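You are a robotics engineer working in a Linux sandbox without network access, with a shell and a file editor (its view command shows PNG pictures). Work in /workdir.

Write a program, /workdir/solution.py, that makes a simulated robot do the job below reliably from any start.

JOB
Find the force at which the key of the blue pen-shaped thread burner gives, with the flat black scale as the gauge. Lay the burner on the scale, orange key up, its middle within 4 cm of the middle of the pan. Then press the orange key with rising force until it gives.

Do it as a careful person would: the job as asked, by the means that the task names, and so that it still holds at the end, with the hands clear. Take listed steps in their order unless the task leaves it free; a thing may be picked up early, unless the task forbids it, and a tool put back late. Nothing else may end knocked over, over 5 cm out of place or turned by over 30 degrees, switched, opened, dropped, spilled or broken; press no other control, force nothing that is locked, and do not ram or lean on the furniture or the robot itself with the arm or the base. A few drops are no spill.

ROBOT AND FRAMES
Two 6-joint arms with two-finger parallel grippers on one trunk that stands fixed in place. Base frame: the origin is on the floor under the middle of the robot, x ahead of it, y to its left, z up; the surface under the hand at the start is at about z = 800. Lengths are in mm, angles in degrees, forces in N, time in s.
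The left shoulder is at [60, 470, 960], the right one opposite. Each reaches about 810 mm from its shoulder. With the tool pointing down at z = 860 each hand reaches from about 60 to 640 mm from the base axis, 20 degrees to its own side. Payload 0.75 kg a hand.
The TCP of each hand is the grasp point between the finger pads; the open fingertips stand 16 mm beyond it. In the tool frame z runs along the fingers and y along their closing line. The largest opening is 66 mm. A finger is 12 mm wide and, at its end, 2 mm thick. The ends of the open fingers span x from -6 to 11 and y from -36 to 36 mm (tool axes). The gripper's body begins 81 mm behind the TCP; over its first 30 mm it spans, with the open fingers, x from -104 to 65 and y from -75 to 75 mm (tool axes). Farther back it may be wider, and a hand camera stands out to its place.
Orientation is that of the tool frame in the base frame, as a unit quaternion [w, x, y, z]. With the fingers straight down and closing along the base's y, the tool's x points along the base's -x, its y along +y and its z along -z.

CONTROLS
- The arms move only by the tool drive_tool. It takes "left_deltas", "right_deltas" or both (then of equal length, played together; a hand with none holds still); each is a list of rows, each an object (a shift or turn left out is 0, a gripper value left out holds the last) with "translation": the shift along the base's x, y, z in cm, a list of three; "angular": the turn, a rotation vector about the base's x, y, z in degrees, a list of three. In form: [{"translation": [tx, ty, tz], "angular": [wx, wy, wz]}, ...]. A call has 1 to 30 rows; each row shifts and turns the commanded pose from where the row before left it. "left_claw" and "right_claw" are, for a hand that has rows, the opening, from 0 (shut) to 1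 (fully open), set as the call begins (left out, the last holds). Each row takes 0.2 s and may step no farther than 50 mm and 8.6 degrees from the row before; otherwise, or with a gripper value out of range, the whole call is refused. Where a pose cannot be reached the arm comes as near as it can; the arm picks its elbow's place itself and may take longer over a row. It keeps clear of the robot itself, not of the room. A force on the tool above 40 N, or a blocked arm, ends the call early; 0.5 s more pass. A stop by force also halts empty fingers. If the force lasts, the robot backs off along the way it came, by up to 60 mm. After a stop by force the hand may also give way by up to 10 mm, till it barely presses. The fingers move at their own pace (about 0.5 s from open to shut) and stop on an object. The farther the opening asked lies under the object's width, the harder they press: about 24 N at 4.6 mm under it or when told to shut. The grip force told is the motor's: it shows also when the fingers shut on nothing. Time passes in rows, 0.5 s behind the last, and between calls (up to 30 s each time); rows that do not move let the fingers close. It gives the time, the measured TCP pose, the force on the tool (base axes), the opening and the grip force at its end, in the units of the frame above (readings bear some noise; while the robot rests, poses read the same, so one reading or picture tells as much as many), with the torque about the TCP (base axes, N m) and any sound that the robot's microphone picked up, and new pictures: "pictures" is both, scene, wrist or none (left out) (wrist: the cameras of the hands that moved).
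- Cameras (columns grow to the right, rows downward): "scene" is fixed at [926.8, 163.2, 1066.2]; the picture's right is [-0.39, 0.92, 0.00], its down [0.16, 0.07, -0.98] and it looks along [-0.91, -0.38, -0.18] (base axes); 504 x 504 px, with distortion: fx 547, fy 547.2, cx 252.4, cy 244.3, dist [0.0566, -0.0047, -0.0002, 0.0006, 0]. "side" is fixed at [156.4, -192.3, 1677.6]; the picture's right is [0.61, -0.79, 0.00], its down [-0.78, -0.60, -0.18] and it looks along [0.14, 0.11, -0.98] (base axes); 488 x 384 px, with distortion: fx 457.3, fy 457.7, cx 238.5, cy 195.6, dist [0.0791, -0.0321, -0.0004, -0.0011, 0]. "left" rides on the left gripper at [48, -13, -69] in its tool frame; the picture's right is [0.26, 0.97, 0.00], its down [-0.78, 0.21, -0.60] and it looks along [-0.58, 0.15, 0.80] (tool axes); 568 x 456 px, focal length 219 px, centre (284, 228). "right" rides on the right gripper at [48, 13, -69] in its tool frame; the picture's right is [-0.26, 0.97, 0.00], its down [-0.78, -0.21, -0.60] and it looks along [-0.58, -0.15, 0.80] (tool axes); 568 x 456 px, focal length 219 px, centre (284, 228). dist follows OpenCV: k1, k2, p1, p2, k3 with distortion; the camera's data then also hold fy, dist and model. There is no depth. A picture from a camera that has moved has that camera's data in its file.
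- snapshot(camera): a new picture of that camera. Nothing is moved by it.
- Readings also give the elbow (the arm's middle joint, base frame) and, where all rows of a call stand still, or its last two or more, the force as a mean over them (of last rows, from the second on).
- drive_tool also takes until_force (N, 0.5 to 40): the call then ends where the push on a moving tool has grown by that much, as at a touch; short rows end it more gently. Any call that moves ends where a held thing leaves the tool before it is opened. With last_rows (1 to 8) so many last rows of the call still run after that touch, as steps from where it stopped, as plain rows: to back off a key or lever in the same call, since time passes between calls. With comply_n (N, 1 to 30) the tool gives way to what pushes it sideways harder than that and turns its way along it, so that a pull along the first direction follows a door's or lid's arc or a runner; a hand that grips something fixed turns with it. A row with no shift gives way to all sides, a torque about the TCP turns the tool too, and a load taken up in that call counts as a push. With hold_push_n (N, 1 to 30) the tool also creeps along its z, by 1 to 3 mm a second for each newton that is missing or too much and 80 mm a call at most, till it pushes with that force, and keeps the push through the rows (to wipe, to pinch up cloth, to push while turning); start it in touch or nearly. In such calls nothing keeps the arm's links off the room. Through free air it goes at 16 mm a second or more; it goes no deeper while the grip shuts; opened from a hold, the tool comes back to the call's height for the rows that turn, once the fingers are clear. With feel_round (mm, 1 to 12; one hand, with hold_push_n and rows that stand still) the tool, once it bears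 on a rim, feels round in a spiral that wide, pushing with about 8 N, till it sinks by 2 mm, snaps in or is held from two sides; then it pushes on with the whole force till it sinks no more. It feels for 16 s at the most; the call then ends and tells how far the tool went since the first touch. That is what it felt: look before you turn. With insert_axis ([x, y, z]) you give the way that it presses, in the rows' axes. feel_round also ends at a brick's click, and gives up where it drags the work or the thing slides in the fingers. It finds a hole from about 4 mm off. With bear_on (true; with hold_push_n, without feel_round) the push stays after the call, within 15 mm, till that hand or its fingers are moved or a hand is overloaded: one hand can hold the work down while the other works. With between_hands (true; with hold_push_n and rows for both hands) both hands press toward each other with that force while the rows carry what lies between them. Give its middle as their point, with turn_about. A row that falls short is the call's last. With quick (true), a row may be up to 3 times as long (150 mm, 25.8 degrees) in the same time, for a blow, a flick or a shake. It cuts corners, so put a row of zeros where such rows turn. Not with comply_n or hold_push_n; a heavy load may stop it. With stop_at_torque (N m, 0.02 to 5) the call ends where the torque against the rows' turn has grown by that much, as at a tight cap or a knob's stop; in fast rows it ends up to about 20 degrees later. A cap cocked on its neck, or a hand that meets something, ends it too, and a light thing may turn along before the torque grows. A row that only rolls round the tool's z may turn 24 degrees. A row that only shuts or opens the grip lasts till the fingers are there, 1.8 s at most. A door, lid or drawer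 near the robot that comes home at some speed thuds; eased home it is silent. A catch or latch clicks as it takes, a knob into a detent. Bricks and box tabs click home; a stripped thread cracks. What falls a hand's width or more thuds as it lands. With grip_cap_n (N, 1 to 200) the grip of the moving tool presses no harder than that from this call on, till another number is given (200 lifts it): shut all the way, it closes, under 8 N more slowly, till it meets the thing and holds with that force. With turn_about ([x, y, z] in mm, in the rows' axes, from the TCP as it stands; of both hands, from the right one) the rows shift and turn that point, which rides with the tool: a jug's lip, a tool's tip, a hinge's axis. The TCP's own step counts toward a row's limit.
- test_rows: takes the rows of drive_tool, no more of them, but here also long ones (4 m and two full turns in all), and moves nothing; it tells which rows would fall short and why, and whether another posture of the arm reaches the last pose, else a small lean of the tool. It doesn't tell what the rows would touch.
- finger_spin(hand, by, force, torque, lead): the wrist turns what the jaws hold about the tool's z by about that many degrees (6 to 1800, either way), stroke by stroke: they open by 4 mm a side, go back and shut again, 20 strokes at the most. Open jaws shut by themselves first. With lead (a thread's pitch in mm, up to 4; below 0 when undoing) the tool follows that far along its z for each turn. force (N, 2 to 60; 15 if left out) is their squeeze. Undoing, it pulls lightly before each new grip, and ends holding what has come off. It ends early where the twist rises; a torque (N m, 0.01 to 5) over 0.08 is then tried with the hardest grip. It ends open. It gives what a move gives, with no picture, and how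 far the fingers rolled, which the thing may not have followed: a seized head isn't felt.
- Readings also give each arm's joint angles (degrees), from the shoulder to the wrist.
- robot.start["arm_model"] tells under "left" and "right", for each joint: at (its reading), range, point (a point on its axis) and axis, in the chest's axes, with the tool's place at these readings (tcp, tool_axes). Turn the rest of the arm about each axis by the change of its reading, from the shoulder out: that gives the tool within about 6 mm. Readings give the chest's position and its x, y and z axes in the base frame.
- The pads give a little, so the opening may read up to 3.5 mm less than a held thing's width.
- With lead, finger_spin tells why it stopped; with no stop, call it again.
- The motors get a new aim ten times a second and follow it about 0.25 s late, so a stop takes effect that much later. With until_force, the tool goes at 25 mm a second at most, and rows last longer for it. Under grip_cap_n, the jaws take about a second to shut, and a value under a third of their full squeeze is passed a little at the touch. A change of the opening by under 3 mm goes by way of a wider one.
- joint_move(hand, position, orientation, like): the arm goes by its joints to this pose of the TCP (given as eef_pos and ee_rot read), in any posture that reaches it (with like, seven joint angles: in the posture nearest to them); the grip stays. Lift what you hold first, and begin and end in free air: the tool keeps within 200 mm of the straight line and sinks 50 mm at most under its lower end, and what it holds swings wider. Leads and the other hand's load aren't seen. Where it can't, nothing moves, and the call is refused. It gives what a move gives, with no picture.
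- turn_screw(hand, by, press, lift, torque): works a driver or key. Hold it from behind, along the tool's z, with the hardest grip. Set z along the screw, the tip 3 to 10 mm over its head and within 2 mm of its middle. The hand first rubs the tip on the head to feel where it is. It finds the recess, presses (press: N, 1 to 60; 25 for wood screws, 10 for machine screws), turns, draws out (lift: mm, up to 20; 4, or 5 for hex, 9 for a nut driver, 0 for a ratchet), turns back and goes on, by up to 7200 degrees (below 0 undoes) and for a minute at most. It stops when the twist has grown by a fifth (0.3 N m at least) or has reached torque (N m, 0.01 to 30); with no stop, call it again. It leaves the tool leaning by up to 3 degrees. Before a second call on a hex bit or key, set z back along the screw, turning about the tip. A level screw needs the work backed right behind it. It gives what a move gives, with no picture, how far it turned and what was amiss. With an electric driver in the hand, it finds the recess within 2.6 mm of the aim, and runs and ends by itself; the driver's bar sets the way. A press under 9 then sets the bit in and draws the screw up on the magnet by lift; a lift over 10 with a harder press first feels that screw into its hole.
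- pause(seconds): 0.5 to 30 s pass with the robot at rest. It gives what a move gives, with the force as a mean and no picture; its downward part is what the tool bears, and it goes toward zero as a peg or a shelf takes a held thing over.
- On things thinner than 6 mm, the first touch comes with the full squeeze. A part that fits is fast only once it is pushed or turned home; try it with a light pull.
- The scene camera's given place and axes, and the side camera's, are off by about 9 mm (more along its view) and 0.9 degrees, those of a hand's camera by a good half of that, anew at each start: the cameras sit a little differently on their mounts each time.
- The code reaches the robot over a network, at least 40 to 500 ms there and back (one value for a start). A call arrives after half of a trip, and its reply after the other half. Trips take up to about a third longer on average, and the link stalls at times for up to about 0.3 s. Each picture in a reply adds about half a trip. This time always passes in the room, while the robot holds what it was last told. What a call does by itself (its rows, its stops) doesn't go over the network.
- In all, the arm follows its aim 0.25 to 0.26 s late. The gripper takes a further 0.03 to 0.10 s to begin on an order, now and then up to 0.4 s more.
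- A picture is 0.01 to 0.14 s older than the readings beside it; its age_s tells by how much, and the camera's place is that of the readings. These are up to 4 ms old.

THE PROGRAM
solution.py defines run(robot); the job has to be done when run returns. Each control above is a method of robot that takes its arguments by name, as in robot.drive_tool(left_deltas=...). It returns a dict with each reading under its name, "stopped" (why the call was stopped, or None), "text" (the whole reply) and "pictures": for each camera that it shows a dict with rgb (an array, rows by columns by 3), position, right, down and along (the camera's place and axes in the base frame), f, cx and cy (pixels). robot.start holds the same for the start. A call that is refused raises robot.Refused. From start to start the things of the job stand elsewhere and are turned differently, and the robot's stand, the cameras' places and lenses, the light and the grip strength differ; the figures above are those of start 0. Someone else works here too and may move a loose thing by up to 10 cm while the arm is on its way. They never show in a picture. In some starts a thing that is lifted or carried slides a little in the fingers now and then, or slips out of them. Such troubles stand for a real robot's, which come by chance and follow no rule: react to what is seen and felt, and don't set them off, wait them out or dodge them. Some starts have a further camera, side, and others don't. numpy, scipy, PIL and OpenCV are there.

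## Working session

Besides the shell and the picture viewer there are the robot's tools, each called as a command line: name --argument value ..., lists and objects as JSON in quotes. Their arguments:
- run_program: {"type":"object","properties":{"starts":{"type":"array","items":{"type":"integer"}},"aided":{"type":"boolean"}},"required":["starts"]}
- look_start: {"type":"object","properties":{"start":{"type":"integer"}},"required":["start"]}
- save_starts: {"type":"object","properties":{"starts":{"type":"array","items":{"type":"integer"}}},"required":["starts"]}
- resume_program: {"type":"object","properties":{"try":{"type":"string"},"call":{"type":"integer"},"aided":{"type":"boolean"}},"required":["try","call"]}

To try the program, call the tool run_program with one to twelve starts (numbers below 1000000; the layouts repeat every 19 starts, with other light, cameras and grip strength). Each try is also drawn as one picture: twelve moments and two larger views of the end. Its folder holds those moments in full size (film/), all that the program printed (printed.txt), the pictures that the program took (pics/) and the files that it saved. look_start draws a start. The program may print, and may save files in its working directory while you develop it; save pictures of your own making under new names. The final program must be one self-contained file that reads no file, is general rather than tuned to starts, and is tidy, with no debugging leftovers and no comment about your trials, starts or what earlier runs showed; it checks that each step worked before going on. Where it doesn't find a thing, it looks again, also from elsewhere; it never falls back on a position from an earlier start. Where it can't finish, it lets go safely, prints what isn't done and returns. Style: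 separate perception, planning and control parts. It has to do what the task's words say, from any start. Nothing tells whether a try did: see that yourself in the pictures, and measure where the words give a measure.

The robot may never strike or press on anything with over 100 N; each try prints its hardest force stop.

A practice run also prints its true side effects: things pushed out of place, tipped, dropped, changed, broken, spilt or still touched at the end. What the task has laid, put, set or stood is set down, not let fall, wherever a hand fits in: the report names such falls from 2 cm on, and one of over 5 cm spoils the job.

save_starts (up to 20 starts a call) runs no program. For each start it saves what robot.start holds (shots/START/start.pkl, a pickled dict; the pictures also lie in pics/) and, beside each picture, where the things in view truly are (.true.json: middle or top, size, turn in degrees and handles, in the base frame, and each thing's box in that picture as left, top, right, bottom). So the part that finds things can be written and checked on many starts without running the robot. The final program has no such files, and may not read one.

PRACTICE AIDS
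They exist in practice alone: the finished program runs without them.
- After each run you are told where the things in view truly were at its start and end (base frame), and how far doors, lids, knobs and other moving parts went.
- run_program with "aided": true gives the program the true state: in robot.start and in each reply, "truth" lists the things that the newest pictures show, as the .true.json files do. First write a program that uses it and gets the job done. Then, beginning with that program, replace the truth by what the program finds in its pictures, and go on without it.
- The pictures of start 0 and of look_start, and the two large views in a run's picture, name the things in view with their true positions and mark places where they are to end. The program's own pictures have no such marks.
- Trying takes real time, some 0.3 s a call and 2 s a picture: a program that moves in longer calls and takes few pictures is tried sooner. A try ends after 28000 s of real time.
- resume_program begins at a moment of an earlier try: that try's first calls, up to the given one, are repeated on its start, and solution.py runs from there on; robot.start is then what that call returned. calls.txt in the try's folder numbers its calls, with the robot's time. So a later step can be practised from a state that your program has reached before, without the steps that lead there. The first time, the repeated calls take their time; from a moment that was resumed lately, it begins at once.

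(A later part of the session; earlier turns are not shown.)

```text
truly, at the end (base frame, mm): thread burner middle [363.0, 169.0, 827.0], turned -91.0 degrees; tea scale pan top [368.0, 169.0, 818.0], turned -90.0 degrees; thread burner key middle [363.0, 155.0, 839.0], slid to -0.0 (shut 0.0, open 2.0); tea scale middle [350.0, 169.0, 809.0], turned -90.0 degrees; filigree pendant middle [542.0, -426.0, 801.0], turned -52.0 degrees; tea scale tare button middle [264.0, 114.0, 819.0], slid to -0.0 (shut 0.0, open 2.0); tea cloth middle [563.0, 382.0, 803.0], its own corners [[485.0, 471.0, 804.0], [479.0, 304.0, 803.0], [637.0, 296.0, 803.0], [642.0, 463.0, 803.0]], 100% lying open; yellow paper sheet middle [585.0, -420.0, 800.0], its own corners [[480.0, -272.0, 801.0], [480.0, -569.0, 800.0], [690.0, -569.0, 800.0], [690.0, -272.0, 800.0]], 100% lying open; burgundy satin cord middle [592.0, -428.0, 802.0]; tea spoon middle [560.0, 530.0, 807.0], turned -4.0 degrees; pencil middle [430.0, -71.0, 804.0], turned -90.0 degrees; fifth tassel lock tip middle [538.0, -91.0, 840.0], turned to 0.0 degrees (shut -80.0, open 80.0); fourth tassel lock tip middle [539.0, -84.0, 842.0], turned to 0.0 degrees (shut -80.0, open 80.0); third tassel lock tip middle [536.0, -76.0, 842.0], turned to 0.1 degrees (shut -80.0, open 80.0); fifth tassel lock middle [568.0, -91.0, 857.0], turned to -0.1 degrees (shut -80.0, open 80.0); fourth tassel lock middle [568.0, -87.0, 858.0], turned to -0.1 degrees (shut -80.0, open 80.0)
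truly, parts that move: thread burner key slides from 0 (shut) to 2 (open) mm: -0 at the start, -0 to 1.9 on the way, -0 at the end; tea scale tare button slides from 0 (shut) to 2 (open) mm: -0 at the start, -0 to -0 on the way, -0 at the end; fifth tassel lock tip turns from -80 (shut) to 80 (open) degrees: 0 at the start, 0 to 0 on the way, 0 at the end; fourth tassel lock tip turns from -80 (shut) to 80 (open) degrees: 0 at the start, 0 to 0 on the way, 0 at the end; third tassel lock tip turns from -80 (shut) to 80 (open) degrees: 0.1 at the start, 0.1 to 0.1 on the way, 0.1 at the end; second tassel lock tip turns from -80 (shut) to 80 (open) degrees: 0.1 at the start, 0.1 to 0.1 on the way, 0.1 at the end; fifth tassel lock turns from -80 (shut) to 80 (open) degrees: -0.1 at the start, -0.1 to -0.1 on the way, -0.1 at the end; fourth tassel lock turns from -80 (shut) to 80 (open) degrees: -0.1 at the start, -0.1 to -0.1 on the way, -0.1 at the end
The key gives at about 1.40 N: between 141 g and 145 g on the scale, on top of the burner's own 48 g.

start 109: the program ran to its end; ended at 158 s after 103 calls; force stops 0; side effects: none; picture: runs/018_start109/film.png
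truly, at the start (base frame, mm): thread burner middle [255.0, -118.0, 809.0], turned 128.0 degrees; tea scale pan top [368.0, 88.0, 818.0], turned -90.0 degrees; thread burner key middle [246.0, -106.0, 821.0], slid to -0.0 (shut 0.0, open 2.0); tea scale middle [350.0, 88.0, 809.0], turned -90.0 degrees; tea scale tare button middle [264.0, 33.0, 819.0], slid to -0.0 (shut 0.0, open 2.0); pencil middle [430.0, -152.0, 804.0], turned -90.0 degrees; fifth tassel lock tip middle [538.0, -141.0, 840.0], turned to 0.0 degrees (shut -80.0, open 80.0); fourth tassel lock tip middle [539.0, -133.0, 842.0], turned to 0.0 degrees (shut -80.0, open 80.0); third tassel lock tip middle [536.0, -126.0, 842.0], turned to 0.1 degrees (shut -80.0, open 80.0); second tassel lock tip middle [537.0, -119.0, 843.0], turned to 0.1 degrees (shut -80.0, open 80.0); first tassel lock tip middle [535.0, -111.0, 841.0], turned to 1.1 degrees (shut -80.0, open 80.0); fifth tassel lock middle [568.0, -141.0, 857.0], turned to -0.1 degrees (shut -80.0, open 80.0); fourth tassel lock middle [568.0, -137.0, 858.0], turned to -0.1 degrees (shut -80.0, open 80.0); third tassel lock middle [568.0, -132.0, 858.0], turned to -0.1 degrees (shut -80.0, open 80.0); second tassel lock middle [569.0, -127.0, 858.0], turned to -0.1 degrees (shut -80.0, open 80.0); first tassel lock middle [569.0, -123.0, 857.0], turned to -0.1 degrees (shut -80.0, open 80.0)
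truly, at the end (base frame, mm): thread burner middle [363.0, 87.0, 827.0], turned -91.0 degrees; tea scale pan top [368.0, 88.0, 818.0], turned -90.0 degrees; thread burner key middle [363.0, 72.0, 839.0], slid to -0.0 (shut 0.0, open 2.0); tea cloth middle [563.0, 332.0, 803.0], its own corners [[485.0, 421.0, 804.0], [479.0, 254.0, 803.0], [637.0, 246.0, 803.0], [642.0, 414.0, 803.0]], 100% lying open; filigree pendant middle [543.0, -476.0, 801.0], turned -52.0 degrees; pencil middle [430.0, -152.0, 804.0], turned -90.0 degrees; craft drawer middle [418.0, -450.0, 694.0], slid to 0.0 (shut 0.0, open 320.0); tea spoon middle [560.0, 480.0, 807.0], turned -4.0 degrees; tea scale middle [350.0, 88.0, 809.0], turned -90.0 degrees; yellow paper sheet middle [585.0, -470.0, 800.0], its own corners [[480.0, -322.0, 801.0], [480.0, -618.0, 800.0], [690.0, -618.0, 800.0], [690.0, -322.0, 800.0]], 100% lying open; burgundy satin cord middle [592.0, -478.0, 802.0]; fifth tassel lock tip middle [538.0, -141.0, 840.0], turned to 0.0 degrees (shut -80.0, open 80.0); fourth tassel lock tip middle [539.0, -133.0, 842.0], turned to 0.0 degrees (shut -80.0, open 80.0); third tassel lock tip middle [536.0, -126.0, 842.0], turned to 0.1 degrees (shut -80.0, open 80.0); fifth tassel lock middle [568.0, -141.0, 857.0], turned to -0.1 degrees (shut -80.0, open 80.0); second tassel lock tip middle [537.0, -119.0, 843.0], turned to 0.1 degrees (shut -80.0, open 80.0)
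truly, parts that move: thread burner key slides from 0 (shut) to 2 (open) mm: -0 at the start, -0 to 1.9 on the way, -0 at the end; tea scale tare button slides from 0 (shut) to 2 (open) mm: -0 at the start, -0 to -0 on the way, -0 at the end; fifth tassel lock tip turns from -80 (shut) to 80 (open) degrees: 0 at the start, 0 to 0 on the way, 0 at the end; fourth tassel lock tip turns from -80 (shut) to 80 (open) degrees: 0 at the start, 0 to 0 on the way, 0 at the end; third tassel lock tip turns from -80 (shut) to 80 (open) degrees: 0.1 at the start, 0.1 to 0.1 on the way, 0.1 at the end; second tassel lock tip turns from -80 (shut) to 80 (open) degrees: 0.1 at the start, 0.1 to 0.1 on the way, 0.1 at the end; first tassel lock tip turns from -80 (shut) to 80 (open) degrees: 1.1 at the start, 1.1 to 1.1 on the way, 1.1 at the end; fifth tassel lock turns from -80 (shut) to 80 (open) degrees: -0.1 at the start, -0.1 to -0.1 on the way, -0.1 at the end
Looking again, as the burner does not lie as it did.
The key gives at about 1.41 N: between 141 g and 147 g on the scale, on top of the burner's own 48 g.
```

```bash
cd /workdir/runs; head -8 018_start100/calls.txt | cut -c1-200; ls 018_start100/pics | head -16 | tr '\n' ' '; ls 018_start100 018_start100/film | tr '\n' ' '; for s in 100 102 103 104 105 106 109; do echo; echo -n "$s: "; ls 018_start$s/pics | grep png | grep -v ^000 | head -9 | tr '\n' ' '; done
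```

```text
1 3.8 s drive_tool
2 6.3 s drive_tool
3 9.0 s drive_tool
4 11.2 s drive_tool
5 13.7 s drive_tool
6 14.9 s drive_tool
7 15.8 s drive_tool
8 16.8 s drive_tool
000_left.json 000_left.png 000_right.json 000_right.png 000_scene.json 000_scene.png 000_side.json 000_side.png 002_right.json 002_right.png 004_right.json 004_right.png 005_right.json 005_right.png 010_right.json 010_right.png 018_start100: calls.txt film film.png pics printed.txt solution.py  018_start100/film: 00_0s.png 01_14s.png 02_25s.png 03_44s.png 04_55s.png 05_68s.png 06_82s.png 07_95s.png 08_107s.png 09_126s.png 10_141s.png 11_153s.png 
100: 002_right.png 004_right.png 005_right.png 010_right.png 011_right.png 013_right.png 014_right.png 015_right.png 017_right.png 
102: 002_right.png 003_right.png 005_right.png 010_right.png 013_left.png 014_left.png 016_left.png 017_left.png 018_left.png 
103: 002_right.png 004_right.png 005_right.png 010_right.png 011_right.png 013_right.png 014_right.png 015_right.png 016_right.png 
104: 002_right.png 004_right.png 009_right.png 010_right.png 011_right.png 013_right.png 014_right.png 015_right.png 017_right.png 
105: 002_right.png 004_right.png 009_right.png 010_right.png 012_right.png 013_right.png 015_right.png 016_right.png 018_right.png 
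106: 002_right.png 004_right.png 005_right.png 010_right.png 011_right.png 013_right.png 014_right.png 016_right.png 017_right.png 
109: 002_right.png 004_right.png 005_right.png 006_right.png 011_right.png 012_right.png 014_right.png 015_right.png 016_right.png 
```

View /workdir/runs/018_start101/film.png

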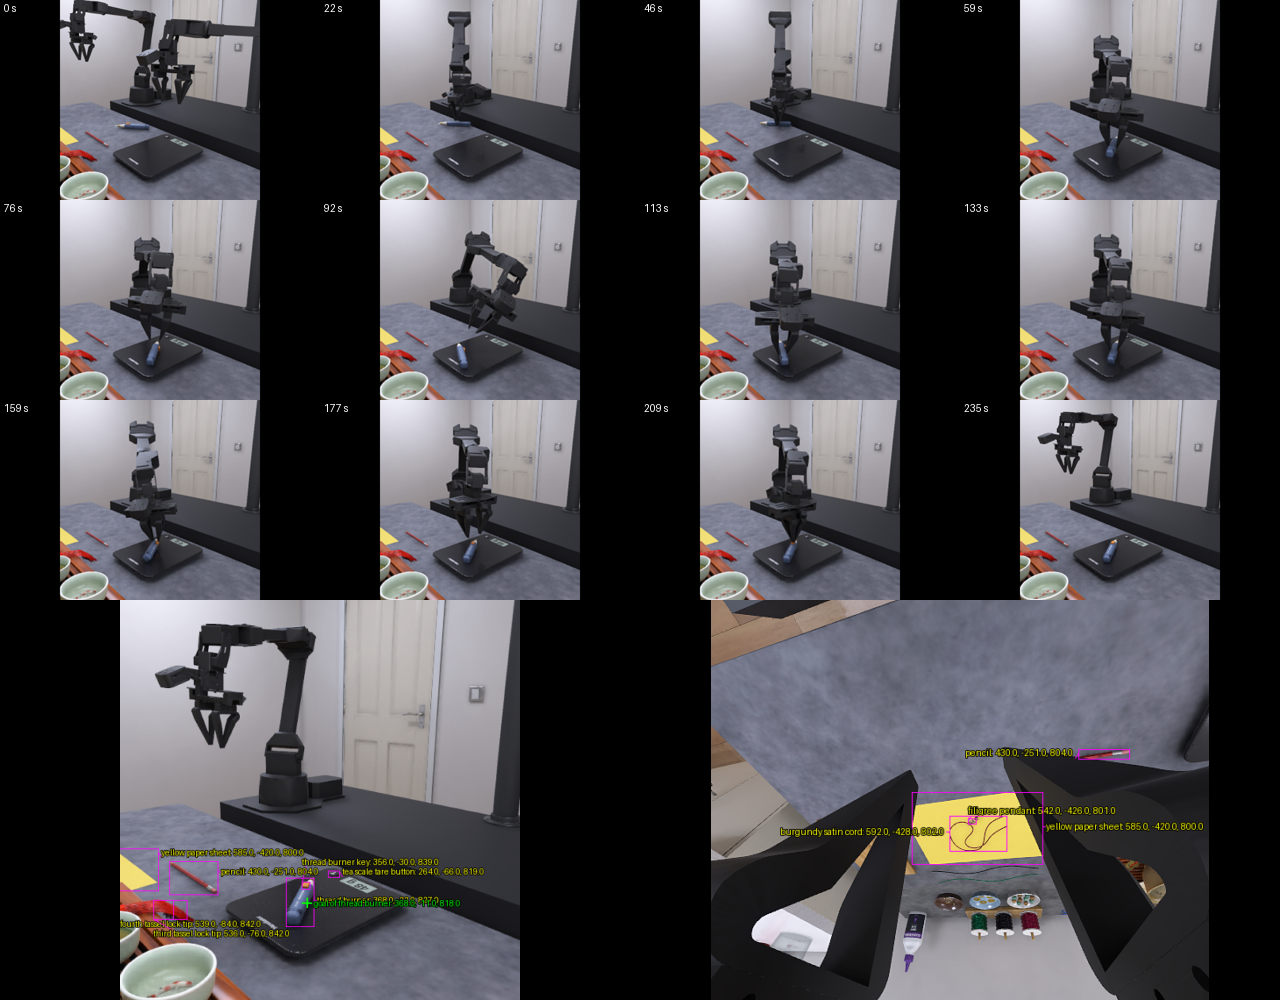

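```bash
cd /workdir/runs; python - <<'E'
import cv2,numpy as np
C={100:(4,5),102:(3,5),103:(4,5),104:(2,4),105:(2,4),106:(4,5),109:(5,6)}
cols=[]
for s,(a,b) in C.items():
    ims=[cv2.resize(cv2.imread(f'018_start{s}/pics/{n:03d}_right.png'),(284,228),interpolation=cv2.INTER_AREA) for n in(a,b)]
    for im,n in zip(ims,(a,b)): cv2.putText(im,f'{s}:{n}',(4,16),0,.55,(0,255,255),2)
    cols.append(np.vstack(ims))
cols.append(np.zeros_like(cols[0]))
cv2.imwrite('/tmp/g.png',np.vstack([np.hstack(cols[:4]),np.hstack(cols[4:])]))
E
```

```text
(no output)
```

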